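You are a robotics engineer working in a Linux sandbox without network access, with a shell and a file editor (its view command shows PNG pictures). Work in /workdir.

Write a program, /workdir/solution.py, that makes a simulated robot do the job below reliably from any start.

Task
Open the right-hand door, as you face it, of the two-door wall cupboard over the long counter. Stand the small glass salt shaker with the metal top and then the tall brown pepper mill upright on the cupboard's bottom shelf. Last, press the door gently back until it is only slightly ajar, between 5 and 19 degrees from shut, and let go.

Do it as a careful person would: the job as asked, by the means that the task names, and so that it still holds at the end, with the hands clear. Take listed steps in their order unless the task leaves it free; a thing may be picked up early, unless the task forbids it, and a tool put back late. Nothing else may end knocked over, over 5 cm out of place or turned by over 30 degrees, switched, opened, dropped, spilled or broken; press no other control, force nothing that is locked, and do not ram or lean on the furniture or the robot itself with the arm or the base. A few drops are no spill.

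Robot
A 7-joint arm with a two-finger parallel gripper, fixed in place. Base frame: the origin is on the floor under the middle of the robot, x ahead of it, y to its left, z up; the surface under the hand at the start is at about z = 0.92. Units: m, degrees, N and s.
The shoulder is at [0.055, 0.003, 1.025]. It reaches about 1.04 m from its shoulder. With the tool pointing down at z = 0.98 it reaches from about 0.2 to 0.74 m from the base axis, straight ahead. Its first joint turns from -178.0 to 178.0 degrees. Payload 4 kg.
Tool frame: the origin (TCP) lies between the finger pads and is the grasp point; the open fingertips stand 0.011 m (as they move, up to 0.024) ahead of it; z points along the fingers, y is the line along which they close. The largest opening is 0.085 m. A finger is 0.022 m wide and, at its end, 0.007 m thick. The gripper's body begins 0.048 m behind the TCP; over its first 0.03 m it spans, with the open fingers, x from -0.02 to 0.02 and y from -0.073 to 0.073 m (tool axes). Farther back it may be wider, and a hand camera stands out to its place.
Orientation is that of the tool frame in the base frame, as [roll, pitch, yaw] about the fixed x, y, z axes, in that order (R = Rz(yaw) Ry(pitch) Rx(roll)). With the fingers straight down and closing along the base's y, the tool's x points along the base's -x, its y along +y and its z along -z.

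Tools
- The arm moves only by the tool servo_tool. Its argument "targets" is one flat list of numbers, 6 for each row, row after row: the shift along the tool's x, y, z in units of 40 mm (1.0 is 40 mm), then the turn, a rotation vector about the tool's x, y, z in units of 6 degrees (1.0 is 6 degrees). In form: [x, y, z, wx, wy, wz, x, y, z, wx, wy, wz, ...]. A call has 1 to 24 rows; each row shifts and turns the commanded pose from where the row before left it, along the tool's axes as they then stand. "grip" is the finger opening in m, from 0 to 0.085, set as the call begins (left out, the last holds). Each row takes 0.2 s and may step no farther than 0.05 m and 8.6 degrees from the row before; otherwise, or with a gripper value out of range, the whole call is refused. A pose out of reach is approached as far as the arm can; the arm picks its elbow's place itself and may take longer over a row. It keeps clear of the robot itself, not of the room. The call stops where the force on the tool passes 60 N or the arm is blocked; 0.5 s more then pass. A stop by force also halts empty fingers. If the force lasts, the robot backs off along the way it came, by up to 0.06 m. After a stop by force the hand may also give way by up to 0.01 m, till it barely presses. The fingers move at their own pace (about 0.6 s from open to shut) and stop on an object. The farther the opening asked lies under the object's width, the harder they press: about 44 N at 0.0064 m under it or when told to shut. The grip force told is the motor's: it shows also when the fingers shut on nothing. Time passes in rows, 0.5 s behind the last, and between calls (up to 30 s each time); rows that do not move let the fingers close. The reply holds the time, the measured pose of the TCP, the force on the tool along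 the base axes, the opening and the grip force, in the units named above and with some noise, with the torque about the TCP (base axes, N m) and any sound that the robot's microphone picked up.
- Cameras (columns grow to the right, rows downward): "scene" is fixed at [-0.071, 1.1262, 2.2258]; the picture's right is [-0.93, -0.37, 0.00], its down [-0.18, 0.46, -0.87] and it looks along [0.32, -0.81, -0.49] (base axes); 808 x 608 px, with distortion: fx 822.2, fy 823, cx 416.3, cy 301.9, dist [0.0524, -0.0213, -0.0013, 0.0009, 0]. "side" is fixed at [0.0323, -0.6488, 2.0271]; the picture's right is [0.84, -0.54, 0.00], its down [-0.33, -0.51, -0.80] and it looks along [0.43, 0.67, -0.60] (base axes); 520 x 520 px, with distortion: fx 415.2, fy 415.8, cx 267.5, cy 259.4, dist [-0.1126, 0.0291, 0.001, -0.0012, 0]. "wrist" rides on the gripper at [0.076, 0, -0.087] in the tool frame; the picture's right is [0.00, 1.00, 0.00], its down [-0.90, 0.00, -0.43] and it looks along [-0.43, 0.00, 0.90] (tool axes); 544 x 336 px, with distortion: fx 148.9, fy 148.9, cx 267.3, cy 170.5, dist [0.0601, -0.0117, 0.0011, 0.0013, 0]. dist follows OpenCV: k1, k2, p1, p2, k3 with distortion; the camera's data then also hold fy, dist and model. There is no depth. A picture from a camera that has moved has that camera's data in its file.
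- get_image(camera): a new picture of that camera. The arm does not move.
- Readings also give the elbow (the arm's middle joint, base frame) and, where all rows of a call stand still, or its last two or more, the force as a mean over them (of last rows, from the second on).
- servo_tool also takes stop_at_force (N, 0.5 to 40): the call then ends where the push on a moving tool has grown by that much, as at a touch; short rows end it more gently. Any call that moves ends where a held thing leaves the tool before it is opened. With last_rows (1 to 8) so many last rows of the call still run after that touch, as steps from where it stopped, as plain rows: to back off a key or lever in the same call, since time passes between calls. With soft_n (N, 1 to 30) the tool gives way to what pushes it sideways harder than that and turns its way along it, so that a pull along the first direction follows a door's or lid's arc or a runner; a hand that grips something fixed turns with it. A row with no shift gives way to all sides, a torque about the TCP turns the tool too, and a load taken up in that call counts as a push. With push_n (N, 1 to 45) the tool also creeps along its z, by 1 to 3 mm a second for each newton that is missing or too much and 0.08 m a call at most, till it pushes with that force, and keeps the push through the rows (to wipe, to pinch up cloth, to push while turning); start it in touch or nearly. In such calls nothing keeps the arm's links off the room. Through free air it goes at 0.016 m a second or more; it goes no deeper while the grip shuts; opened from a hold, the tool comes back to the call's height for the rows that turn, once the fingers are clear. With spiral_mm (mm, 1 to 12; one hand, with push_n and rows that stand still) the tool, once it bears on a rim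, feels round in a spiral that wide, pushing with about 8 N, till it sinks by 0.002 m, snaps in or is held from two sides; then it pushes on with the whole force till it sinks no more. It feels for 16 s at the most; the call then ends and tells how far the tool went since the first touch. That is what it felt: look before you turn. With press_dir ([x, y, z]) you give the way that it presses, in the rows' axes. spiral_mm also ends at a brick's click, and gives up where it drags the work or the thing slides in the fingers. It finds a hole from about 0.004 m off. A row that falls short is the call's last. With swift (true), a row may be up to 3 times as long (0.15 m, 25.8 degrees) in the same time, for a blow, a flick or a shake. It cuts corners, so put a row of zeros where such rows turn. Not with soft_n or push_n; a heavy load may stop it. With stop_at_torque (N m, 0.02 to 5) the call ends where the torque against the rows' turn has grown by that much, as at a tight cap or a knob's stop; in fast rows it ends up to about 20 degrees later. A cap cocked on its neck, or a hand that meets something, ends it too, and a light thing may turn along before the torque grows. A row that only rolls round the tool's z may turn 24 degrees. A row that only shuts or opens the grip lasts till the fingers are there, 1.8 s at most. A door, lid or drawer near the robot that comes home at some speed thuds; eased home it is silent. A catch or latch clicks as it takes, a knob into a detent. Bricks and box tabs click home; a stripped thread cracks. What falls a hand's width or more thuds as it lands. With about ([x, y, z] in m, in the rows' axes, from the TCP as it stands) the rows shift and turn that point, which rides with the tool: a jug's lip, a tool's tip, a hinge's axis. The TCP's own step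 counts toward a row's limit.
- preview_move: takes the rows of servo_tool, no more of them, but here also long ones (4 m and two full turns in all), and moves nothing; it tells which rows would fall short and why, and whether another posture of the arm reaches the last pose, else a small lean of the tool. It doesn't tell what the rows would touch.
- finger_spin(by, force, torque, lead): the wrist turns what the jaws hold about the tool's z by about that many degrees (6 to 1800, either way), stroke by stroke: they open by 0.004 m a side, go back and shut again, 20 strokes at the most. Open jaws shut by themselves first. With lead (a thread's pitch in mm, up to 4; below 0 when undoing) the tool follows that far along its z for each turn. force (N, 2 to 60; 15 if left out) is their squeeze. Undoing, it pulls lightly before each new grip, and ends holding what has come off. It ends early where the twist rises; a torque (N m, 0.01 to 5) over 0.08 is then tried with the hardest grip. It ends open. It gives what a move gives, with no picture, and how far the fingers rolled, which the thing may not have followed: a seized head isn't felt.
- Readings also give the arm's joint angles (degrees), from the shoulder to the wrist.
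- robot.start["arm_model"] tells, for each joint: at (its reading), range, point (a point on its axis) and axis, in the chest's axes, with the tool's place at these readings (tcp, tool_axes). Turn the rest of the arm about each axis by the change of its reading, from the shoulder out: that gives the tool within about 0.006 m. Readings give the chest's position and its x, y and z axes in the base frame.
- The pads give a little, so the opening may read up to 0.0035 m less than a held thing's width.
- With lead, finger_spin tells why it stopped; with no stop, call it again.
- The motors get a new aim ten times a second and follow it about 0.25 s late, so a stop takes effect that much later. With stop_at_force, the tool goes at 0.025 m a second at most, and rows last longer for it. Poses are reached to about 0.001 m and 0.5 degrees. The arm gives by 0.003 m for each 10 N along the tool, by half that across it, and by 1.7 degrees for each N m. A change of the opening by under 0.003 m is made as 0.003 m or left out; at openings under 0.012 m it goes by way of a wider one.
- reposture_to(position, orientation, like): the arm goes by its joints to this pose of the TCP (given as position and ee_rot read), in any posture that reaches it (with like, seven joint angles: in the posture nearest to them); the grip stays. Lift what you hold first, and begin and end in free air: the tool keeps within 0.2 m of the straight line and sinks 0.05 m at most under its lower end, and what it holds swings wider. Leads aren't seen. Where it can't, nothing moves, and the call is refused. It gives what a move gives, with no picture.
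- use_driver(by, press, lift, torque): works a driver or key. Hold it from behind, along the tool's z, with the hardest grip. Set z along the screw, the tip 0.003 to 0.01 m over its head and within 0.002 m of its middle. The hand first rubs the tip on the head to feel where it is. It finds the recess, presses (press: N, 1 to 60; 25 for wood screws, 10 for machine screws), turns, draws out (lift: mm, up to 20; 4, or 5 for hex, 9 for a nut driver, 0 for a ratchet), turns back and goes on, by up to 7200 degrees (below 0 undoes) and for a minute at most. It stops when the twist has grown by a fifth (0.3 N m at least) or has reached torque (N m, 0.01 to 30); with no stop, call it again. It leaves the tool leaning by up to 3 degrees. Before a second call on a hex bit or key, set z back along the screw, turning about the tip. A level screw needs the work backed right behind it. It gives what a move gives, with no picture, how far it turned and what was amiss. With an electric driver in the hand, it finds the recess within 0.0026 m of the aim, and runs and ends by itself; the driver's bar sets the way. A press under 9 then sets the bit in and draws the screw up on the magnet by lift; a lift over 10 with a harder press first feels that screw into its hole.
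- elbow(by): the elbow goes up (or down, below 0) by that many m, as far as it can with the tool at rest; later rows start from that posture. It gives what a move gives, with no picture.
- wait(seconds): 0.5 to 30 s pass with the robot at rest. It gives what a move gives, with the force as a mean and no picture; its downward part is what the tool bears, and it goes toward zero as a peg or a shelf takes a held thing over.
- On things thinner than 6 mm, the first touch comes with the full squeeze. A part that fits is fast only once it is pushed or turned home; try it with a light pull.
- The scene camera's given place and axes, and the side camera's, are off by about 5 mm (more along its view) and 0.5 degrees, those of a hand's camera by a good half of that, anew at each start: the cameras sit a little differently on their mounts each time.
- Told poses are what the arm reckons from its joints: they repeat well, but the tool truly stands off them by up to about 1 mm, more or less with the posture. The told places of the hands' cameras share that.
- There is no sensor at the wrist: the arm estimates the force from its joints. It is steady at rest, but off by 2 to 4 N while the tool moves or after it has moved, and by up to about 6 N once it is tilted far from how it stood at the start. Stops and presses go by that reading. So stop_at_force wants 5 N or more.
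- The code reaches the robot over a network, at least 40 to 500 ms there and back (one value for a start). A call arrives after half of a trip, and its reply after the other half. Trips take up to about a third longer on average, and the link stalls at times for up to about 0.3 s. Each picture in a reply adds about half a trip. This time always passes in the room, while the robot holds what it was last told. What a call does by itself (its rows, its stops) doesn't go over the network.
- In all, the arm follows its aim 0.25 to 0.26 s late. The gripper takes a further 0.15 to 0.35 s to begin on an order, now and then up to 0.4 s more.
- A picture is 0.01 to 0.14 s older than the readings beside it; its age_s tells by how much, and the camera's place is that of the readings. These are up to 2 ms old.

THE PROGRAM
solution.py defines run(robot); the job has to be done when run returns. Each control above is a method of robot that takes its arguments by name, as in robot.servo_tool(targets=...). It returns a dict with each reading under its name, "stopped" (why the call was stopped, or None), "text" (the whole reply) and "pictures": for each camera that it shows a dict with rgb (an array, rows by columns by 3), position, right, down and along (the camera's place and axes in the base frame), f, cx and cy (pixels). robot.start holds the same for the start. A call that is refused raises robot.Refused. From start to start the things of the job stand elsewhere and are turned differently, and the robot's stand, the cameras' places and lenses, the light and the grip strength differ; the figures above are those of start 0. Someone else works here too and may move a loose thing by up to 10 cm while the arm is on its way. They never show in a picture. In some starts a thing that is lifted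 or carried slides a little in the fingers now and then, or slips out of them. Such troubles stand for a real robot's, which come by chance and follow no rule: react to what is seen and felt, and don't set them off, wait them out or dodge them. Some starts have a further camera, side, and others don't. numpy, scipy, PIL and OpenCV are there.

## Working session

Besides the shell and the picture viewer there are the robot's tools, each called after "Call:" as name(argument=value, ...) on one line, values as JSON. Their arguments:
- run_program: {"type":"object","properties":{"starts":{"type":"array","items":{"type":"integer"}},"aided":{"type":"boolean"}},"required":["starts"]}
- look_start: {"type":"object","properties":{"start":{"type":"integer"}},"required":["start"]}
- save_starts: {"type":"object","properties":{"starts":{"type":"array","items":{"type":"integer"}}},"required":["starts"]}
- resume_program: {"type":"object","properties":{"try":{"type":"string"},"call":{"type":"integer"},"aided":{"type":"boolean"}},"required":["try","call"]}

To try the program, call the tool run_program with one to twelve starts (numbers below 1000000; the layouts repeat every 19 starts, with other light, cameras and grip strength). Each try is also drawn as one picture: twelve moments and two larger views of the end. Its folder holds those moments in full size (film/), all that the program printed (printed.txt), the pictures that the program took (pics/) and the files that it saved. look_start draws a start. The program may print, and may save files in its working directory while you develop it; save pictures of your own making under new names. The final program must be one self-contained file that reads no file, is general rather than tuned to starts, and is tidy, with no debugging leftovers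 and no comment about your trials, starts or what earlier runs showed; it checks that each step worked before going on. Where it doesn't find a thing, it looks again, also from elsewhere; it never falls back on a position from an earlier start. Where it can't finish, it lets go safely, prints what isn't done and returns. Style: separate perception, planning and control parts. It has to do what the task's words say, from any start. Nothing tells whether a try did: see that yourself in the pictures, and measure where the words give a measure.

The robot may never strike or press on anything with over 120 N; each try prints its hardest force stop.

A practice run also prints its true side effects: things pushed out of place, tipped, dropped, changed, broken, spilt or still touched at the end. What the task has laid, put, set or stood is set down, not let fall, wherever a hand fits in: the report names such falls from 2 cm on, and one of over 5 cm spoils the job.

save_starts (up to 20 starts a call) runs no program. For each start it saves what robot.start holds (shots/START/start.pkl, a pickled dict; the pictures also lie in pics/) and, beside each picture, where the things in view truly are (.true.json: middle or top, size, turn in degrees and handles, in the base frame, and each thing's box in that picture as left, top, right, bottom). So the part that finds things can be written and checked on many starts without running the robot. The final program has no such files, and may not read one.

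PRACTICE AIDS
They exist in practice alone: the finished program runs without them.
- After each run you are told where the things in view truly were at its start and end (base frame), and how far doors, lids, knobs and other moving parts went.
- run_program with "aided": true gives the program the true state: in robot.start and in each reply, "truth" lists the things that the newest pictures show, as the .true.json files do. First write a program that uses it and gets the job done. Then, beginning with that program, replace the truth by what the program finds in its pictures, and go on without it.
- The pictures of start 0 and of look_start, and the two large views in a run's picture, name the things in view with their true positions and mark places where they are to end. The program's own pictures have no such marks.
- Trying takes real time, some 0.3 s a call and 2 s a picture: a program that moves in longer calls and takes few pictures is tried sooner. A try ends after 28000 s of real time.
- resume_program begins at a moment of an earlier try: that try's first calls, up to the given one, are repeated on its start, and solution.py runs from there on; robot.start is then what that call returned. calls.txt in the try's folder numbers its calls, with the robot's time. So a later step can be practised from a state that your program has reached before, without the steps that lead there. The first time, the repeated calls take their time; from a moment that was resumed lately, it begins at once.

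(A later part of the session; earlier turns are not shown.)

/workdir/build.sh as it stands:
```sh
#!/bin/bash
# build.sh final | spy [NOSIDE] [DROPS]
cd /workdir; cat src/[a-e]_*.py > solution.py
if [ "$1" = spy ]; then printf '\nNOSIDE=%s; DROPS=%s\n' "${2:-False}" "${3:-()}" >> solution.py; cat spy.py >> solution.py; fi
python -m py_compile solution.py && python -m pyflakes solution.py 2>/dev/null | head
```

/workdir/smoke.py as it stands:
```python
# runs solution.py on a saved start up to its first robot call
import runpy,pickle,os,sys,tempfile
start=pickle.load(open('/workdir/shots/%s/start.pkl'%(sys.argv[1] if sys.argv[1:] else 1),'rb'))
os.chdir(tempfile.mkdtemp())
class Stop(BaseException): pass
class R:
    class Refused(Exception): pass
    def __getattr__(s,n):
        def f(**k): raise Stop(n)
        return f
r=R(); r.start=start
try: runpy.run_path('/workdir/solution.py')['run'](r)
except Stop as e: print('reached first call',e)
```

Call:
run_program(starts=[145,146,147,148,149,150,151,152,153,154,156,157])

```text
start 145: the program ran to its end; ended at 243 s after 76 calls; force stops 0; side effects: none; picture: runs/027_start145/film.png
truly, at the start (base frame, m): right pantry cupboard door middle [0.727, 0.301, 1.818], turned to 0.0 degrees (shut 0.0, open 108.0); salt shaker middle [0.34, 0.475, 0.964], turned -1.0 degrees; pepper mill middle [0.516, 0.249, 1.01], turned 160.0 degrees; trivet middle [0.65, -0.05, 0.929], turned -82.0 degrees; stoneware mixing bowl middle [0.69, 0.2, 0.977], turned -90.0 degrees; measuring jug middle [0.65, -0.25, 0.992], turned -104.0 degrees
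truly, at the end (base frame, m): right pantry cupboard door middle [0.686, 0.298, 1.818], turned to 11.9 degrees (shut 0.0, open 108.0); salt shaker middle [0.78, 0.318, 1.522], turned 5.0 degrees; pepper mill middle [0.783, 0.222, 1.568], turned -169.0 degrees
truly, parts that move: right pantry cupboard door turns from 0 (shut) to 108 (open) degrees: 0 at the start, 0 to 99.9 on the way, 11.9 at the end; kitchen scale tare button slides from 0 (shut) to 2 (open) mm: -0 at the start, -0 to -0 on the way, -0 at the end; left pantry cupboard door turns from 0 (shut) to 108 (open) degrees: 0 at the start, 0 to 0 on the way, 0 at the end; top prep unit drawer slides from 0 (shut) to 595 (open) mm: 0 at the start, 0 to 0 on the way, 0 at the end; dial turns from 0 (shut) to 355 (open) degrees: 0 at the start, 0 to 0 on the way, 0 at the end
Done: both are on the shelf and the door is ajar.

start 146: the program ran to its end; ended at 319 s after 101 calls; force stops 0; side effects: none; picture: runs/027_start146/film.png
truly, at the start (base frame, m): right pantry cupboard door middle [0.655, 0.302, 1.818], turned to 0.0 degrees (shut 0.0, open 108.0); salt shaker middle [0.56, 0.074, 0.964], turned -63.0 degrees; pepper mill middle [0.397, -0.028, 1.01], turned -140.0 degrees; kitchen scale tare button middle [0.498, 0.267, 0.939], slid to -0.0 (shut 0.0, open 0.002); stoneware mixing bowl middle [0.7, 0.205, 0.977], turned -45.0 degrees
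truly, at the end (base frame, m): right pantry cupboard door middle [0.629, 0.274, 1.818], turned to 10.9 degrees (shut 0.0, open 108.0); pepper mill middle [0.738, 0.355, 1.568], turned 179.0 degrees
truly, parts that move: right pantry cupboard door turns from 0 (shut) to 108 (open) degrees: 0 at the start, 0 to 88.3 on the way, 10.9 at the end; kitchen scale tare button slides from 0 (shut) to 2 (open) mm: -0 at the start, -0 to -0 on the way, -0 at the end; left pantry cupboard door turns from 0 (shut) to 108 (open) degrees: 0 at the start, 0 to 0 on the way, 0 at the end; dial turns from 0 (shut) to 355 (open) degrees: 0 at the start, 0 to 0 on the way, 0 at the end
Trouble: the salt shaker has slid too far in the fingers.
Trouble: the item slipped out of the fingers.
Done: both are on the shelf and the door is ajar.

start 147: the program ran to its end; ended at 336 s after 106 calls; force stops 0; side effects: none; picture: runs/027_start147/film.png
truly, at the start (base frame, m): right pantry cupboard door middle [0.627, 0.001, 1.818], turned to 0.0 degrees (shut 0.0, open 108.0); salt shaker middle [0.223, -0.01, 0.964], turned 97.0 degrees; pepper mill middle [0.265, -0.131, 1.01], turned 5.0 degrees; kitchen scale tare button middle [0.491, 0.087, 0.939], slid to -0.0 (shut 0.0, open 0.002); stoneware mixing bowl middle [0.59, -0.1, 0.977], turned -90.0 degrees; kitchen scale middle [0.575, 0.145, 0.929], turned -88.0 degrees; trivet middle [0.55, -0.35, 0.929], turned -82.0 degrees; serving spoon middle [0.61, 0.278, 0.931], turned 2.0 degrees; pepper top middle [0.522, 0.378, 0.944], turned -90.0 degrees
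truly, at the end (base frame, m): right pantry cupboard door middle [0.589, -0.001, 1.818], turned to 11.0 degrees (shut 0.0, open 108.0); salt shaker middle [0.72, 0.079, 1.522], turned -164.0 degrees; pepper mill middle [0.726, -0.021, 1.568], turned -32.0 degrees; can of tomatoes middle [0.73, 0.03, 1.767], turned -84.0 degrees
truly, parts that move: right pantry cupboard door turns from 0 (shut) to 108 (open) degrees: 0 at the start, 0 to 99.6 on the way, 11 at the end; kitchen scale tare button slides from 0 (shut) to 2 (open) mm: -0 at the start, -0 to -0 on the way, -0 at the end; dial turns from 0 (shut) to 355 (open) degrees: 0 at the start, 0 to 0 on the way, 0 at the end; left pantry cupboard door turns from 0 (shut) to 108 (open) degrees: 0 at the start, 0 to 0 on the way, 0 at the end
Trouble: the item slipped out of the fingers.
Done: both are on the shelf and the door is ajar.

start 148: the program ran to its end; ended at 217 s after 80 calls; force stops 0; side effects: none; picture: runs/027_start148/film.png
truly, at the start (base frame, m): right pantry cupboard door middle [0.677, 0.051, 1.818], turned to 0.0 degrees (shut 0.0, open 108.0); salt shaker middle [0.327, 0.204, 0.964], turned 171.0 degrees; pepper mill middle [0.323, -0.091, 1.01], turned -108.0 degrees; kitchen scale tare button middle [0.541, 0.137, 0.939], slid to -0.0 (shut 0.0, open 0.002); stoneware mixing bowl middle [0.64, -0.05, 0.977], turned -90.0 degrees; kitchen scale middle [0.625, 0.195, 0.929], turned -88.0 degrees; serving spoon middle [0.66, 0.328, 0.931], turned 2.0 degrees; pepper top middle [0.572, 0.428, 0.944], turned -90.0 degrees; trivet middle [0.6, -0.3, 0.929], turned -82.0 degrees; hollowed pepper middle [0.68, 0.435, 0.961], turned -53.0 degrees; lid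 middle [0.918, 0.092, 1.014], turned -86.0 degrees; dial middle [0.775, -0.23, 0.968], turned to 0.0 degrees (shut 0.0, open 355.0); lid middle [0.91, -0.068, 1.051], turned -98.0 degrees
truly, at the end (base frame, m): right pantry cupboard door middle [0.64, 0.049, 1.818], turned to 10.6 degrees (shut 0.0, open 108.0); salt shaker middle [0.77, 0.174, 1.522], turned 69.0 degrees; pepper mill middle [0.767, 0.076, 1.568], turned -156.0 degrees
truly, parts that move: right pantry cupboard door turns from 0 (shut) to 108 (open) degrees: 0 at the start, 0 to 100.9 on the way, 10.6 at the end; kitchen scale tare button slides from 0 (shut) to 2 (open) mm: -0 at the start, -0 to -0 on the way, -0 at the end; dial turns from 0 (shut) to 355 (open) degrees: 0 at the start, 0 to 0 on the way, 0 at the end; left pantry cupboard door turns from 0 (shut) to 108 (open) degrees: 0 at the start, 0 to 0 on the way, 0 at the end
Done: both are on the shelf and the door is ajar.

start 149: the program ran to its end; ended at 314 s after 106 calls; force stops 0; side effects: none; picture: runs/027_start149/film.png
truly, at the start (base frame, m): right pantry cupboard door middle [0.577, 0.151, 1.818], turned to 0.0 degrees (shut 0.0, open 108.0); salt shaker middle [0.239, -0.065, 0.964], turned 172.0 degrees; pepper mill middle [0.187, -0.137, 1.01], turned 91.0 degrees; stoneware mixing bowl middle [0.54, 0.05, 0.977], turned -90.0 degrees; trivet middle [0.5, -0.2, 0.929], turned -82.0 degrees; kitchen scale tare button middle [0.441, 0.237, 0.939], slid to -0.0 (shut 0.0, open 0.002); dial middle [0.675, -0.13, 0.968], turned to 0.0 degrees (shut 0.0, open 355.0); kitchen timer middle [0.675, -0.13, 0.937], turned -105.0 degrees; measuring jug middle [0.5, -0.4, 0.992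], turned -104.0 degrees; lid middle [0.767, -0.06, 1.051], turned -98.0 degrees; tomato puree carton middle [0.767, -0.06, 0.986], turned -98.0 degrees; kitchen scale middle [0.525, 0.295, 0.929], turned -88.0 degrees; lid middle [0.787, 0.035, 1.014], turned -74.0 degrees; lid middle [0.775, 0.1, 1.014], turned -86.0 degrees
truly, at the end (base frame, m): right pantry cupboard door middle [0.535, 0.148, 1.818], turned to 12.1 degrees (shut 0.0, open 108.0); salt shaker middle [0.666, 0.266, 1.522], turned -61.0 degrees; pepper mill middle [0.663, 0.167, 1.568], turned 50.0 degrees
truly, parts that move: right pantry cupboard door turns from 0 (shut) to 108 (open) degrees: 0 at the start, 0 to 99.8 on the way, 12.1 at the end; kitchen scale tare button slides from 0 (shut) to 2 (open) mm: -0 at the start, -0 to -0 on the way, -0 at the end; dial turns from 0 (shut) to 355 (open) degrees: 0 at the start, 0 to 0 on the way, 0 at the end; left pantry cupboard door turns from 0 (shut) to 108 (open) degrees: 0 at the start, 0 to 0 on the way, 0 at the end
Done: both are on the shelf and the door is ajar.

start 150: the program ran to its end; ended at 217 s after 80 calls; force stops 0; side effects: none; picture: runs/027_start150/film.png
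truly, at the start (base frame, m): right pantry cupboard door middle [0.627, -0.099, 1.818], turned to 0.0 degrees (shut 0.0, open 108.0); salt shaker middle [0.298, -0.245, 0.964], turned -106.0 degrees; pepper mill middle [0.3, -0.489, 1.01], turned 58.0 degrees; kitchen scale tare button middle [0.491, -0.013, 0.939], slid to -0.0 (shut 0.0, open 0.002); stoneware mixing bowl middle [0.59, -0.2, 0.977], turned -90.0 degrees; kitchen scale middle [0.575, 0.045, 0.929], turned -88.0 degrees; serving spoon middle [0.61, 0.178, 0.931], turned 2.0 degrees; lid middle [0.88, -0.135, 1.014], turned -98.0 degrees; lid middle [0.868, -0.195, 1.014], turned -86.0 degrees; dial middle [0.725, -0.38, 0.968], turned to 0.0 degrees (shut 0.0, open 355.0); trivet middle [0.55, -0.45, 0.929], turned -82.0 degrees; pepper top middle [0.522, 0.278, 0.944], turned -90.0 degrees; kitchen timer middle [0.725, -0.38, 0.937], turned -105.0 degrees; spice jar middle [0.88, -0.135, 0.97], turned -98.0 degrees; spice jar middle [0.868, -0.195, 0.97], turned -86.0 degrees; hollowed pepper middle [0.63, 0.285, 0.961], turned -53.0 degrees
truly, at the end (base frame, m): right pantry cupboard door middle [0.587, -0.101, 1.818], turned to 11.4 degrees (shut 0.0, open 108.0); pepper mill middle [0.722, -0.083, 1.568], turned 59.0 degrees
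truly, parts that move: right pantry cupboard door turns from 0 (shut) to 108 (open) degrees: 0 at the start, 0 to 90.9 on the way, 11.4 at the end; kitchen scale tare button slides from 0 (shut) to 2 (open) mm: -0 at the start, -0 to -0 on the way, -0 at the end; dial turns from 0 (shut) to 355 (open) degrees: 0 at the start, 0 to 0 on the way, 0 at the end; left pantry cupboard door turns from 0 (shut) to 108 (open) degrees: 0 at the start, 0 to 0 on the way, 0 at the end
Done: both are on the shelf and the door is ajar.

start 151: the program ran to its end; ended at 210 s after 75 calls; force stops 0; side effects: none; picture: runs/027_start151/film.png
truly, at the start (base frame, m): right pantry cupboard door middle [0.655, 0.373, 1.818], turned to 0.0 degrees (shut 0.0, open 108.0); salt shaker middle [0.549, -0.011, 0.964], turned 70.0 degrees; pepper mill middle [0.506, 0.075, 1.01], turned 82.0 degrees; kitchen scale tare button middle [0.498, 0.338, 0.939], slid to -0.0 (shut 0.0, open 0.002)
truly, at the end (base frame, m): right pantry cupboard door middle [0.629, 0.344, 1.818], turned to 11.1 degrees (shut 0.0, open 108.0); salt shaker middle [0.623, 0.486, 1.522], turned 66.0 degrees; bottom pantry cupboard shelf top [0.629, 0.629, 1.478], turned -45.0 degrees; pepper mill middle [0.701, 0.42, 1.568], turned 68.0 degrees
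truly, parts that move: right pantry cupboard door turns from 0 (shut) to 108 (open) degrees: 0 at the start, 0 to 89.1 on the way, 11.1 at the end; kitchen scale tare button slides from 0 (shut) to 2 (open) mm: -0 at the start, -0 to -0 on the way, -0 at the end; left pantry cupboard door turns from 0 (shut) to 108 (open) degrees: 0 at the start, 0 to 0 on the way, 0 at the end; dial turns from 0 (shut) to 355 (open) degrees: 0 at the start, 0 to 0 on the way, 0 at the end
Done: both are on the shelf and the door is ajar.

start 152: the program ran to its end; ended at 222 s after 74 calls; force stops 0; side effects: none; picture: runs/027_start152/film.png
truly, at the start (base frame, m): right pantry cupboard door middle [0.727, -0.099, 1.818], turned to 0.0 degrees (shut 0.0, open 108.0); salt shaker middle [0.493, -0.118, 0.964], turned -49.0 degrees; pepper mill middle [0.324, -0.163, 1.01], turned -75.0 degrees; kitchen scale tare button middle [0.591, -0.013, 0.939], slid to -0.0 (shut 0.0, open 0.002); kitchen scale middle [0.675, 0.045, 0.929], turned -88.0 degrees; stoneware mixing bowl middle [0.69, -0.2, 0.977], turned -90.0 degrees
truly, at the end (base frame, m): right pantry cupboard door middle [0.689, -0.101, 1.818], turned to 10.8 degrees (shut 0.0, open 108.0); salt shaker middle [0.804, 0.02, 1.522], turned -99.0 degrees; bottom pantry cupboard shelf top [0.89, 0.1, 1.478], turned -90.0 degrees; pepper mill middle [0.821, -0.086, 1.568], turned -106.0 degrees
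truly, parts that move: right pantry cupboard door turns from 0 (shut) to 108 (open) degrees: 0 at the start, 0 to 93.7 on the way, 10.8 at the end; kitchen scale tare button slides from 0 (shut) to 2 (open) mm: -0 at the start, -0 to -0 on the way, -0 at the end; left pantry cupboard door turns from 0 (shut) to 108 (open) degrees: 0 at the start, 0 to 0 on the way, 0 at the end; dial turns from 0 (shut) to 355 (open) degrees: 0 at the start, 0 to 0 on the way, 0 at the end; top prep unit drawer slides from 0 (shut) to 595 (open) mm: 0 at the start, 0 to 0 on the way, 0 at the end
Done: both are on the shelf and the door is ajar.

start 153: the program ran to its end; ended at 215 s after 75 calls; force stops 0; side effects: none; picture: runs/027_start153/film.png
truly, at the start (base frame, m): right pantry cupboard door middle [0.727, 0.101, 1.818], turned to 0.0 degrees (shut 0.0, open 108.0); salt shaker middle [0.372, 0.076, 0.964], turned 103.0 degrees; pepper mill middle [0.518, -0.065, 1.01], turned 76.0 degrees; stoneware mixing bowl middle [0.69, 0.0, 0.977], turned -90.0 degrees; trivet middle [0.65, -0.25, 0.929], turned -82.0 degrees; kitchen scale tare button middle [0.591, 0.187, 0.939], slid to -0.0 (shut 0.0, open 0.002); dial middle [0.825, -0.18, 0.968], turned to 0.0 degrees (shut 0.0, open 355.0); measuring jug middle [0.65, -0.45, 0.992], turned -104.0 degrees; kitchen timer middle [0.825, -0.18, 0.937], turned -105.0 degrees
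truly, at the end (base frame, m): right pantry cupboard door middle [0.688, 0.099, 1.818], turned to 11.1 degrees (shut 0.0, open 108.0); salt shaker middle [0.789, 0.199, 1.522], turned 28.0 degrees; pepper mill middle [0.811, 0.081, 1.568], turned 29.0 degrees
truly, parts that move: right pantry cupboard door turns from 0 (shut) to 108 (open) degrees: 0 at the start, 0 to 100.6 on the way, 11.1 at the end; kitchen scale tare button slides from 0 (shut) to 2 (open) mm: -0 at the start, -0 to -0 on the way, -0 at the end; dial turns from 0 (shut) to 355 (open) degrees: 0 at the start, 0 to 0 on the way, 0 at the end; left pantry cupboard door turns from 0 (shut) to 108 (open) degrees: 0 at the start, 0 to 0 on the way, 0 at the end
Done: both are on the shelf and the door is ajar.

start 154: the program ran to its end; ended at 275 s after 93 calls; force stops 0; side effects: none; picture: runs/027_start154/film.png
truly, at the start (base frame, m): right pantry cupboard door middle [0.727, 0.101, 1.818], turned to 0.0 degrees (shut 0.0, open 108.0); salt shaker middle [0.45, 0.102, 0.964], turned -72.0 degrees; pepper mill middle [0.469, -0.156, 1.01], turned -174.0 degrees; kitchen scale tare button middle [0.591, 0.187, 0.939], slid to -0.0 (shut 0.0, open 0.002); stoneware mixing bowl middle [0.69, 0.0, 0.977], turned -90.0 degrees; kitchen scale middle [0.675, 0.245, 0.929], turned -88.0 degrees; trivet middle [0.65, -0.25, 0.929], turned -82.0 degrees; dial middle [0.825, -0.18, 0.968], turned to 0.0 degrees (shut 0.0, open 355.0)
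truly, at the end (base frame, m): right pantry cupboard door middle [0.685, 0.098, 1.818], turned to 12.1 degrees (shut 0.0, open 108.0); salt shaker middle [0.785, 0.192, 1.522], turned -137.0 degrees; pepper mill middle [0.808, 0.119, 1.568], turned 174.0 degrees
truly, parts that move: right pantry cupboard door turns from 0 (shut) to 108 (open) degrees: 0 at the start, 0 to 99.2 on the way, 12.1 at the end; kitchen scale tare button slides from 0 (shut) to 2 (open) mm: -0 at the start, -0 to -0 on the way, -0 at the end; dial turns from 0 (shut) to 355 (open) degrees: 0 at the start, 0 to 0 on the way, 0 at the end; left pantry cupboard door turns from 0 (shut) to 108 (open) degrees: 0 at the start, 0 to 0 on the way, 0 at the end
Trouble: the item slipped out of the fingers.
Done: both are on the shelf and the door is ajar.

start 156: the program ran to its end; ended at 381 s after 133 calls; force stops 0; side effects: mill tipped; picture: runs/027_start156/film.png
truly, at the start (base frame, m): right pantry cupboard door middle [0.677, 0.051, 1.818], turned to 0.0 degrees (shut 0.0, open 108.0); salt shaker middle [0.372, 0.289, 0.964], turned -80.0 degrees; pepper mill middle [0.271, -0.044, 1.01], turned 48.0 degrees; kitchen scale tare button middle [0.541, 0.137, 0.939], slid to -0.0 (shut 0.0, open 0.002); kitchen scale middle [0.625, 0.195, 0.929], turned -88.0 degrees; stoneware mixing bowl middle [0.64, -0.05, 0.977], turned -90.0 degrees; serving spoon middle [0.66, 0.328, 0.931], turned 2.0 degrees; pepper top middle [0.572, 0.428, 0.944], turned -90.0 degrees; hollowed pepper middle [0.68, 0.435, 0.961], turned -53.0 degrees; lid middle [0.91, -0.01, 1.051], turned -98.0 degrees; lid middle [0.918, 0.15, 1.014], turned -86.0 degrees
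truly, at the end (base frame, m): right pantry cupboard door middle [0.471, -0.177, 1.818], turned to 100.6 degrees (shut 0.0, open 108.0); salt shaker middle [0.749, 0.164, 1.522], turned -172.0 degrees; pepper mill middle [0.168, 0.093, 0.071], turned -3.0 degrees; kitchen scale tare button middle [0.541, 0.137, 0.939], slid to -0.0 (shut 0.0, open 0.002)
truly, parts that move: right pantry cupboard door turns from 0 (shut) to 108 (open) degrees: 0 at the start, 0 to 100.7 on the way, 100.6 at the end; kitchen scale tare button slides from 0 (shut) to 2 (open) mm: -0 at the start, -0 to -0 on the way, -0 at the end; left pantry cupboard door turns from 0 (shut) to 108 (open) degrees: 0 at the start, 0 to 0 on the way, 0 at the end; top prep unit drawer slides from 0 (shut) to 595 (open) mm: 0 at the start, 0 to 0 on the way, 0 at the end; second prep unit drawer slides from 0 (shut) to 595 (open) mm: 0 at the start, 0 to 0 on the way, 0 at the end
Trouble: the item slipped out of the fingers.
Trouble: the pepper mill isn't seen.
Trouble: the pepper mill isn't seen.
Stopped, as the pepper mill isn't seen. Not done: stand the pepper mill on the shelf; press the door back till it is ajar.

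start 157: the program ran to its end; ended at 325 s after 104 calls; force stops 0; side effects: none; picture: runs/027_start157/film.png
truly, at the start (base frame, m): right pantry cupboard door middle [0.627, 0.201, 1.818], turned to 0.0 degrees (shut 0.0, open 108.0); salt shaker middle [0.252, 0.12, 0.964], turned 116.0 degrees; pepper mill middle [0.226, 0.015, 1.01], turned -74.0 degrees; trivet middle [0.55, -0.15, 0.929], turned -82.0 degrees; stoneware mixing bowl middle [0.59, 0.1, 0.977], turned -90.0 degrees; measuring jug middle [0.55, -0.35, 0.992], turned -104.0 degrees; dial middle [0.725, -0.08, 0.968], turned to 0.0 degrees (shut 0.0, open 355.0); kitchen scale tare button middle [0.491, 0.287, 0.939], slid to -0.0 (shut 0.0, open 0.002); kitchen timer middle [0.725, -0.08, 0.937], turned -105.0 degrees
truly, at the end (base frame, m): right pantry cupboard door middle [0.589, 0.199, 1.818], turned to 10.7 degrees (shut 0.0, open 108.0); salt shaker middle [0.714, 0.263, 1.522], turned 50.0 degrees; pepper mill middle [0.721, 0.153, 1.568], turned -171.0 degrees
truly, parts that move: right pantry cupboard door turns from 0 (shut) to 108 (open) degrees: 0 at the start, 0 to 101.3 on the way, 10.7 at the end; dial turns from 0 (shut) to 355 (open) degrees: 0 at the start, 0 to 0 on the way, 0 at the end; kitchen scale tare button slides from 0 (shut) to 2 (open) mm: -0 at the start, -0 to -0 on the way, -0 at the end; left pantry cupboard door turns from 0 (shut) to 108 (open) degrees: 0 at the start, 0 to 0 on the way, 0 at the end
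Done: both are on the shelf and the door is ajar.
```

```bash
cd /workdir && cat runs/027_start156/log.txt | cut -c1-220 | tail -60; cat runs/027_start156/printed.txt
```

```text
  96 pic wrist stow/take/find
  97 pic scene stow/take/find
  98 pic side stow/take/find
* locate pepper mill NONE None 10.3s
PRINT Trouble: the pepper mill isn't seen.
  99 pic wrist stow/take/find
  100 pic scene stow/take/find
  101 pic side stow/take/find
* locate pepper mill NONE None 9.1s
* plan View c0.5 L1 E0 [0.191 0.963 0.335] 0.7s
  102 servo t286 travel r11  [0.179, -0.0825, 1.1948] F [0.1, 1.6, 0.5] g 0.0852 0.0 [ 10 -52  21 108   5  87  21]  
  103 pic wrist stow/take/find
  104 pic scene stow/take/find
  105 pic side stow/take/find
* locate pepper mill NONE None 8.9s
* plan View c0.2 L1 E0 [0.203 0.956 0.336] 0.4s
  106 servo t297 travel r4  [0.2054, 0.0101, 1.1936] F [0.0, -0.6, -0.4] g 0.0852 0.0 [  3 -48   5 111  -4  82  12]  
  107 pic wrist stow/take/find
  108 pic scene stow/take/find
  109 pic side stow/take/find
* locate pepper mill NONE None 8.6s
* plan View c0.5 L1 E0 [0.137 0.962 0.335] 0.5s
  110 servo t310 travel r12  [0.2093, -0.3278, 1.1936] F [0.2, 0.6, 0.2] g 0.0852 0.0 [ 35 -49  60  85  21  90  41]  
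  111 pic wrist stow/take/find
  112 pic scene stow/take/find
  113 pic side stow/take/find
* locate pepper mill NONE None 8.7s
* plan View c0.9 L1 E0 [0.636 0.921 0.337] 1.0s
  114 servo t325 travel r19  [0.2307, 0.228, 1.187] F [1.1, -0.4, 1.5] g 0.0852 0.0 [  7 -36 -23 110 -18  66   8]  
  115 pic wrist stow/take/find
  116 pic scene stow/take/find
  117 pic side stow/take/find
* locate pepper mill NONE None 9.6s
* plan View c0.5 L1 E0 [0.269 0.962 0.334] 0.8s
  118 servo t339 travel r11  [0.1818, -0.0968, 1.1944] F [0.9, 1.1, 0.8] g 0.0852 0.0 [ 16 -52  25 107   7  89  24]  
  119 pic wrist stow/take/find
  120 pic scene stow/take/find
  121 pic side stow/take/find
* locate pepper mill NONE None 9.4s
* plan View c0.2 L1 E0 [0.277 0.957 0.334] 0.4s
  122 servo t351 travel r4  [0.2103, -0.0032, 1.1921] F [-0.4, -0.9, 0.7] g 0.0852 0.1 [  9 -47   9 111  -1  82  15]  
  123 pic wrist stow/take/find
  124 pic scene stow/take/find
  125 pic side stow/take/find
* locate pepper mill NONE None 9.3s
* plan View c0.5 L1 E0 [0.159 0.964 0.335] 0.5s
  126 servo t364 travel r11  [0.2088, -0.3328, 1.1934] F [0.6, -0.7, 1.3] g 0.0852 0.0 [ 37 -50  60  84  22  91  41]  
  127 pic wrist stow/take/find
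  128 pic scene stow/take/find
  129 pic side stow/take/find
* locate pepper mill NONE None 9.3s
* plan View c0.9 L1 E0 [0.639 0.927 0.334] 1.0s
  130 servo t380 travel r19  [0.2342, 0.2301, 1.1842] F [-0.2, 0.2, 0.6] g 0.0852 0.1 [ 10 -34 -23 110 -16  65   6]  
  131 pic wrist stow/take/find
  132 pic scene stow/take/find
  133 pic side stow/take/find
* locate pepper mill NONE None 8.8s
PRINT Trouble: the pepper mill isn't seen.
PRINT Stopped, as the pepper mill isn't seen. Not done: stand the pepper mill on the shelf; press the door back till it is ajar.
real 711 s
Trouble: the item slipped out of the fingers.
Trouble: the pepper mill isn't seen.
Trouble: the pepper mill isn't seen.
Stopped, as the pepper mill isn't seen. Not done: stand the pepper mill on the shelf; press the door back till it is ajar.
```

```bash
cd /workdir && ./build.sh final && python smoke.py; wc -l solution.py; awk 'length>120' solution.py | wc -l; sed -n 1,420p solution.py
```

```text
reached first call servo_tool
2022 solution.py
0
"""Put the salt shaker and the pepper mill away in the wall cupboard and leave its door ajar.

The file has five parts: the shapes of things, perception, planning, control and the job itself.
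Lengths are in metres and angles in radians. A pose is [x, y, z, yaw, dip] in the base frame: the
hand with its camera on top and its fingers closing level, heading along yaw and pointing dip below
the horizontal. The kitchen frame has its origin on the floor under the right door's hinge, x into
the cupboard and y along the shut doors; where it lies is found from the pictures.
"""
from contextlib import suppress
from dataclasses import dataclass, field, replace
from itertools import product

import cv2
import numpy as np
from scipy.spatial.transform import Rotation

DEG = np.pi / 180
UP = np.array([0.0, 0.0, 1.0])


class Trouble(Exception):
    """A step could not be done."""


class Slipped(Trouble):
    """The held item has left the fingers."""


class Missing(Trouble):
    """An item isn't seen from any of the lookouts."""


# ======================================================================================
# Shapes
# ======================================================================================

COUNTER_Z = 0.92
COUNTER_FRONT = -0.438
COUNTER_ENDS = (-0.65, 0.87)
CLUTTER_FRONT = -0.14           # behind this line the counter holds the cooking things
SHELF_Z = 1.478
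DOOR_WIDTH, DOOR_THICKNESS = 0.397, 0.018
DOOR_BOTTOM, DOOR_TOP = 1.46, 2.178
CUPBOARD_WIDTH = 0.797
HANDLE_XY = (-0.038, 0.362)     # axis of the upright bar, on the shut door
HANDLE_ENDS = (1.49, 1.65)
HANDLE_RADIUS = 0.006

FULL_GAP = 0.085


@dataclass(frozen=True)
class Item:
    """A round thing to put away."""
    name: str
    height: float
    radius: float
    grip_height: float
    grip_width: float
    dips: tuple                 # dips of the hand that suit it, the best first
    hover: float                # height over the shelf at which it is carried in
    lane: tuple                 # the stretch of the shelf, along y, on which it may stand


SALT = Item("salt shaker", 0.088, 0.021, 0.052, 0.040, (14 * DEG, 8 * DEG, 3 * DEG, 22 * DEG), 0.026, (0.215, 0.32))
PEPPER = Item("pepper mill", 0.180, 0.028, 0.085, 0.050, (2 * DEG, -3 * DEG, 8 * DEG), 0.018, (0.09, 0.32))


def turned(points, angle):
    """Points turned about the z axis."""
    x, y, z = np.moveaxis(np.asarray(points, float), -1, 0)
    c, s = np.cos(angle), np.sin(angle)
    return np.stack(np.broadcast_arrays(c * x - s * y, s * x + c * y, z), -1)


def nearest_turn(angle, near):
    """The angle, give or take whole turns, that lies nearest to another."""
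    return near + (angle - near + np.pi) % (2 * np.pi) - np.pi


def vectors(*parts):
    """Numbers and arrays joined along a new last axis."""
    return np.stack(np.broadcast_arrays(*parts), -1).astype(float)


@dataclass(frozen=True)
class Kitchen:
    """Where the kitchen frame lies in the base frame."""
    x: float
    y: float
    yaw: float

    def to_base(self, points):
        return turned(points, self.yaw) + [self.x, self.y, 0.0]

    def from_base(self, points):
        return turned(np.asarray(points, float) - [self.x, self.y, 0.0], -self.yaw)

    def pose(self, points, yaw, dip):
        """The hand pose at a kitchen point, with a heading in the kitchen frame."""
        return vectors(*np.moveaxis(self.to_base(points), -1, 0), yaw + self.yaw, dip)


def pose_axes(poses):
    """The tool's x, y and z axes as the columns of a matrix."""
    yaw, dip = poses[..., 3], poses[..., 4]
    ahead = vectors(np.cos(yaw) * np.cos(dip), np.sin(yaw) * np.cos(dip), -np.sin(dip))
    across = vectors(np.sin(yaw), -np.cos(yaw), 0.0)
    return np.stack([np.cross(across, ahead), across, ahead], -1)


def shifted(poses, back=0.0, up=0.0):
    """Poses drawn back level along their heading, and raised."""
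    yaw = poses[..., 3]
    return poses + vectors(-back * np.cos(yaw), -back * np.sin(yaw), up, 0.0, 0.0)


def drawn_back(poses, distance):
    """Poses drawn back along the fingers."""
    return shifted(poses, distance * np.cos(poses[..., 4]), distance * np.sin(poses[..., 4]))


@dataclass(frozen=True)
class Hand:
    """The fingers' opening and what they hold."""
    gap: float = FULL_GAP
    item: Item = None
    dip: float = 0.0            # dip at which the item stands upright
    drop: float = 0.0           # how far its foot lies below the TCP
    firm: bool = True           # whether it is held well enough to be taken into the cupboard


@dataclass(frozen=True)
class Spot:
    """Where an item is: the middle of its foot, and the direction from there to its top."""
    foot: np.ndarray
    axis: np.ndarray = field(default_factory=lambda: UP)

    @property
    def tilt(self):
        return np.arccos(self.axis[2])

    @property
    def upright(self):
        return self.tilt < 7 * DEG

    @property
    def leaning(self):
        return not self.upright and self.tilt < 82 * DEG

    @property
    def heading(self):
        """Where its top points when it lies or leans."""
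        return np.arctan2(self.axis[1], self.axis[0])

    def point(self, height):
        return self.foot + height * self.axis

    def near(self, other, distance):
        return np.linalg.norm(self.foot - other.foot) < distance and self.axis @ other.axis > np.cos(15 * DEG)


@dataclass(frozen=True)
class Room:
    """What is known of the surroundings."""
    kitchen: Kitchen
    door: float = 0.0
    spots: dict = field(default_factory=dict)   # Item -> Spot, in the base frame
    clutter: float = CLUTTER_FRONT              # the hand keeps in front of this line, or high above the counter
    brush: float = 0.0                          # by how much it may cut the margin round the cooking things

    @property
    def crowded(self):
        """Whether the items are near enough to be in each other's way."""
        middles = [spot.point(item.height / 2) for item, spot in self.spots.items()]
        return len(middles) == 2 and np.linalg.norm(middles[0] - middles[1]) < 0.2

    def with_item(self, item, spot):
        return replace(self, spots={**self.spots, item: spot})

    def without(self, item):
        return replace(self, spots={other: spot for other, spot in self.spots.items() if other != item})


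class Arm:
    """Kinematics of the arm, for many postures at once."""

    def __init__(self, start):
        model = start["arm_model"]
        chest, origin = np.array(start["chest axes"]), np.array(start["chest position"])
        self.rest = np.radians(model["at"])
        self.limits = np.radians(model["range"])
        self.points = np.array(model["point"]) @ chest + origin
        self.axes = np.array(model["axis"]) @ chest
        self.axes /= np.linalg.norm(self.axes, axis=1, keepdims=True)
        self.tcp = np.array(model["tcp"]) @ chest + origin
        self.tool = Rotation.from_matrix((np.array(model["tool_axes"]) @ chest).T).as_matrix()
        self.skew = np.cross(np.eye(3), self.axes[:, None])

    def forward(self, q):
        """The TCP, the tool's axes, and a point on and the direction of each joint's axis."""
        turn = np.broadcast_to(np.eye(3), q.shape[:-1] + (3, 3))
        shift = np.zeros(q.shape[:-1] + (3,))
        points, axes = [], []
        for j, skew in enumerate(self.skew):
            points.append(turn @ self.points[j] + shift)
            axes.append(turn @ self.axes[j])
            angle = (q[..., j] - self.rest[j])[..., None, None]
            turn = turn @ (np.eye(3) + np.sin(angle) * skew + (1 - np.cos(angle)) * (skew @ skew))
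            shift = points[j] - turn @ self.points[j]
        return turn @ self.tcp + shift, turn @ self.tool, np.stack(points, -2), np.stack(axes, -2)

    @staticmethod
    def _rates(links):
        """How fast each joint shifts and turns the tool."""
        tcp, _, points, axes = links
        return np.concatenate([np.cross(axes, tcp[:, None] - points), axes], -1)

    def solve(self, q, poses, steps):
        """Reach the poses with the least joint motion, as the servo does.

        Returns the postures, their links, the error left, and how far they are from singular ones.
        """
        wanted = pose_axes(poses)
        for step in range(steps + 1):
            links = self.forward(q)
            rest = wanted @ links[1].swapaxes(1, 2)
            twist = (rest - rest.swapaxes(1, 2))[:, (2, 0, 1), (1, 2, 0)]
            twist /= np.sqrt(np.maximum(1.0 + np.trace(rest, axis1=1, axis2=2), 1e-6))[:, None]
            error, rates = np.hstack([poses[:, :3] - links[0], twist]), self._rates(links)
            gram = rates.swapaxes(1, 2) @ rates + 1e-5 * np.eye(6)
            if step < steps:
                change = (rates @ np.linalg.solve(gram, error[..., None]))[..., 0]
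                change /= np.maximum(1.0, np.abs(change).max(1, keepdims=True) / 0.6)
                q = np.clip(q + change, *self.limits.T)
        return q, links, np.linalg.norm(error, axis=1), np.sqrt(np.linalg.eigvalsh(gram)[:, 0])

    def swivel(self, q):
        """The elbow's height, the joint motion that raises it with the tool at rest, and how fast."""
        links = self.forward(q)
        points, axes = links[2:]
        direction = np.linalg.qr(self._rates(links), mode="complete")[0][..., 6]
        rate = (np.cross(axes[:, :3], points[:, 3:4] - points[:, :3])[..., 2] * direction[:, :3]).sum(1)
        return points[:, 3, 2], direction * np.sign(rate)[:, None], np.abs(rate)

    def slack(self, q):
        """The smallest distance of a joint from the end of its range."""
        return np.minimum(q - self.limits[:, 0], self.limits[:, 1] - q).min(-1)


class Body:
    """The arm, the hand and its load as a set of balls."""

    ARM_RADII = (0.058, 0.056, 0.058, 0.06, 0.06, 0.058, 0.052, 0.05, 0.05, 0.048, 0.048)
    FINGERS = slice(11, 17)

    def __init__(self, hand):
        half = hand.gap / 2
        advance = np.sqrt(0.0575 ** 2 - (half - 0.0055) ** 2) - 0.044
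        finger = [(half + 0.002, advance + 0.002, 0.011), (half + 0.004, advance - 0.018, 0.012),
                  (half + 0.017, advance - 0.040, 0.015), (0.04 + 0.4 * half, -0.058, 0.016),
                  (0.056, -0.08, 0.016)]
        balls = [(0.0, side * y, z, r) for y, z, r in finger for side in (1, -1)]
        balls += [(0.0, 0.0, -0.08, 0.035), (0.0, 0.0, -0.12, 0.039), (0.0, 0.0, -0.165, 0.039),
                  (0.0, 0.0, -0.21, 0.04), (0.0, 0.0, -0.255, 0.05), (-0.035, 0.0, -0.1, 0.023),
                  (0.076, 0.0, -0.095, 0.026), (0.055, 0.025, -0.148, 0.027), (0.055, -0.025, -0.148, 0.027)]
        if hand.item:
            up, r = np.array([np.cos(hand.dip), 0.0, -np.sin(hand.dip)]), hand.item.radius
            balls += [(*(h - hand.drop) * up, r) for h in np.linspace(r, hand.item.height - r, 5)]
        self.on_tool = np.array(balls)[:, :3]
        self.radii = np.r_[self.ARM_RADII, np.array(balls)[:, 3]]

    def centres(self, links):
        tcp, tool, points, axes = links
        shoulder, elbow, wrist = points[:, 1:2], points[:, 3:4], points[:, 5:6]
        both = np.array([[1.0], [-1.0]])
        return np.concatenate([
            shoulder + np.array([[0.3], [0.55], [0.8]]) * (elbow - shoulder),
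            elbow + 0.025 * both * axes[:, 3:4],
            elbow + np.array([[0.22], [0.42], [0.62], [0.8]]) * (wrist - elbow),
            wrist + 0.022 * both * axes[:, 5:6],
            tcp[:, None] + self.on_tool @ tool.swapaxes(1, 2)], 1)


# ======================================================================================
# Perception
# ======================================================================================

class Picture:
    """A camera's picture, made ready for matching outlines against it."""

    FINE, COARSE = 0.8, 1.8         # widths in pixels at which edges are looked for

    def __init__(self, data, centres, radii):
        """The balls given stand for the robot; what lies behind them is left out."""
        self.position = np.array(data["position"], float)
        self.axes = np.array([data["right"], data["down"], data["along"]], float)
        self.focal = np.array([data["f"], data.get("fy", data["f"])])
        self.centre = np.array([data["cx"], data["cy"]])
        height, width = data["rgb"].shape[:2]
        matrix = np.array([[self.focal[0], 0, self.centre[0]], [0, self.focal[1], self.centre[1]], [0, 0, 1]])
        maps = cv2.initUndistortRectifyMap(matrix, np.array(data.get("dist", np.zeros(5)), float), None, matrix,
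                                           (width, height), cv2.CV_32FC1)
        rgb = cv2.remap(data["rgb"], *maps, cv2.INTER_CUBIC, borderMode=cv2.BORDER_REPLICATE)
        red, green, blue = cv2.split(np.log(rgb.astype(np.float32) + 10))
        light, warmth, greenness = (red + green + blue) / 3, red - (green + blue) / 2, green - (red + blue) / 2
        reach = self._free_reach(width, height, centres, radii)
        reach[(maps[0] < 1) | (maps[0] > width - 2) | (maps[1] < 1) | (maps[1] > height - 2)] = 0
        smooth = [cv2.GaussianBlur(layer, (0, 0), 1.0) for layer in (light, warmth, greenness)]
        self.colours = cv2.merge(smooth + [reach])
        self.edges = {scale: cv2.merge([*self._edge_field([light, 1.5 * warmth], scale), reach])
                      for scale in (self.FINE, self.COARSE)}

    def _free_reach(self, width, height, centres, radii):
        """How far the camera sees at each pixel before it meets the robot."""
        pixels = np.stack(np.meshgrid(np.arange(1.5, width, 4), np.arange(1.5, height, 4)), -1)
        rays = np.concatenate([(pixels - self.centre) / self.focal, np.ones(pixels.shape[:2] + (1,))], -1) @ self.axes
        rays /= np.linalg.norm(rays, axis=-1, keepdims=True)
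        offsets = centres - self.position
        along, outside = rays @ offsets.T, (offsets ** 2).sum(1) - radii ** 2
        reach = np.where((along > 0) & (along ** 2 > outside) & (outside > 0), along, 9.0).min(-1, initial=9.0)
        return cv2.resize(reach.astype(np.float32), (width, height), interpolation=cv2.INTER_NEAREST)

    @staticmethod
    def _edge_field(layers, scale):
        """Each pixel's edge as a vector at twice its direction, as long as the edge stands out nearby."""
        xx = yy = xy = 0.0
        for layer in layers:
            down, right = np.gradient(cv2.GaussianBlur(layer, (0, 0), scale) * scale)
            xx, yy, xy = xx + right * right, yy + down * down, xy + right * down
        xx, yy, xy = (cv2.GaussianBlur(layer, (0, 0), 1.1 * scale) for layer in (xx, yy, xy))
        norm = xx + yy + 1.5 * cv2.GaussianBlur(xx + yy, (0, 0), 4 * scale) + 0.008 ** 2
        return (yy - xx) / norm, -2 * xy / norm

    def _sample(self, layers, points):
        """The layers at the points, 0 where these are hidden; whether they are seen; their slopes to the camera."""
        local = (points - self.position) @ self.axes.T
        slopes = local[..., :2] / np.maximum(local[..., 2:], 1e-3)
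        pixels = np.clip(slopes * self.focal + self.centre, -9, 9999).reshape(-1, 2).astype(np.float32)
        rows = np.pad(pixels, ((0, -len(pixels) % 512), (0, 0))).reshape(-1, 512, 2)
        values = cv2.remap(layers, rows, None, cv2.INTER_LINEAR).reshape(-1, layers.shape[2])[:len(pixels)]
        values = values.reshape(local.shape[:-1] + (-1,))
        seen = (local[..., 2] > 0.01) & (values[..., -1] ** 2 > (local * local).sum(-1))
        return values[..., :-1] * seen[..., None], seen, slopes

    def colour(self, points):
        """Light, warmth and greenness at the points, and whether they are seen."""
        return self._sample(self.colours, points)[:2]

    def alignment(self, points, tangents, scale):
        """How well an edge runs through each point along its tangent, from -1 to 1, and whether it is seen."""
        edges, seen, slopes = self._sample(self.edges[scale], points)
        local = tangents @ self.axes.T
        right, down = np.moveaxis(local[..., :2] - slopes * local[..., 2:], -1, 0)
        both = right * right + down * down + 1e-12
        return (edges[..., 0] * (right * right - down * down) + edges[..., 1] * 2 * right * down) / both, seen


def unit(vector):
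    return vector / (np.linalg.norm(vector, axis=-1, keepdims=True) + 1e-12)


def lattice(*axes):
    """All combinations of the values, one to a row."""
    return np.stack(np.meshgrid(*axes, indexing="ij"), -1).reshape(-1, len(axes))


def square(point, half):
    """The ranges of x and y around a point."""
    return (point[0] - half, point[0] + half), (point[1] - half, point[1] + half)


def in_batches(score, guesses, size=2000):
    return np.concatenate([score(guesses[k:k + size]) for k in range(0, len(guesses), size)])


def peaks(guesses, scores, apart, count):
    """The best guesses, each farther than apart from the better ones in one of its values."""
    scores, kept = scores.copy(), []
    while len(kept) < count and np.isfinite(scores).any():
        kept.append(guesses[scores.argmax()])
        scores[(np.abs(guesses - kept[-1]) <= apart).all(1)] = -np.inf
    return kept


def climb(score, guess, steps, rounds=4):
    """The best guess near the given one, and its score, by ever finer lattices."""
    offsets = lattice(*[np.unique(np.arange(-2, 3) * step) for step in steps])
    for _ in range(rounds):
        scores = score(guess + offsets)
        guess, offsets = guess + offsets[scores.argmax()], offsets / 2
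    return guess, scores.max()


def search(score, guesses, apart, steps, count=5):
    """The best fit and its score: the guesses are sifted by coarse edges, the best improved by fine ones."""
    scores = in_batches(lambda batch: score(batch, Picture.COARSE), guesses)
    return max((climb(lambda batch: score(batch, Picture.FINE), guess, steps)
                for guess in peaks(guesses, scores, apart, count)), key=lambda fit: fit[1])


def strokes(*lines):
    """Points along straight lines, each given by its ends and a count, and the tangents there."""
    points = [np.linspace(first, last, count) for first, last, count in lines]
    tangents = [np.tile(unit(np.subtract(last, first)), (count, 1)) for first, last, count in lines]
    return np.concatenate(points), np.concatenate(tangents)


class CupboardFinder:
    """Finds the kitchen frame and the door's angle by the edges of the counter and the cupboard.

    A guess is the hinge's x and y, the yaw, and a rise that makes up for the camera's error.
    """

    FRAME, SEEN_TOP = 0.071, 2.0    # width of the doors' frames; height up to which edges are used

    @classmethod
    def _door_score(cls, picture, hinges, yaws, mirrored, scale):
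        """The match of a door that runs from each hinge along the y axis, turned by the yaw."""
        flip = np.array([1.0, -1.0 if mirrored else 1.0, 1.0])
```

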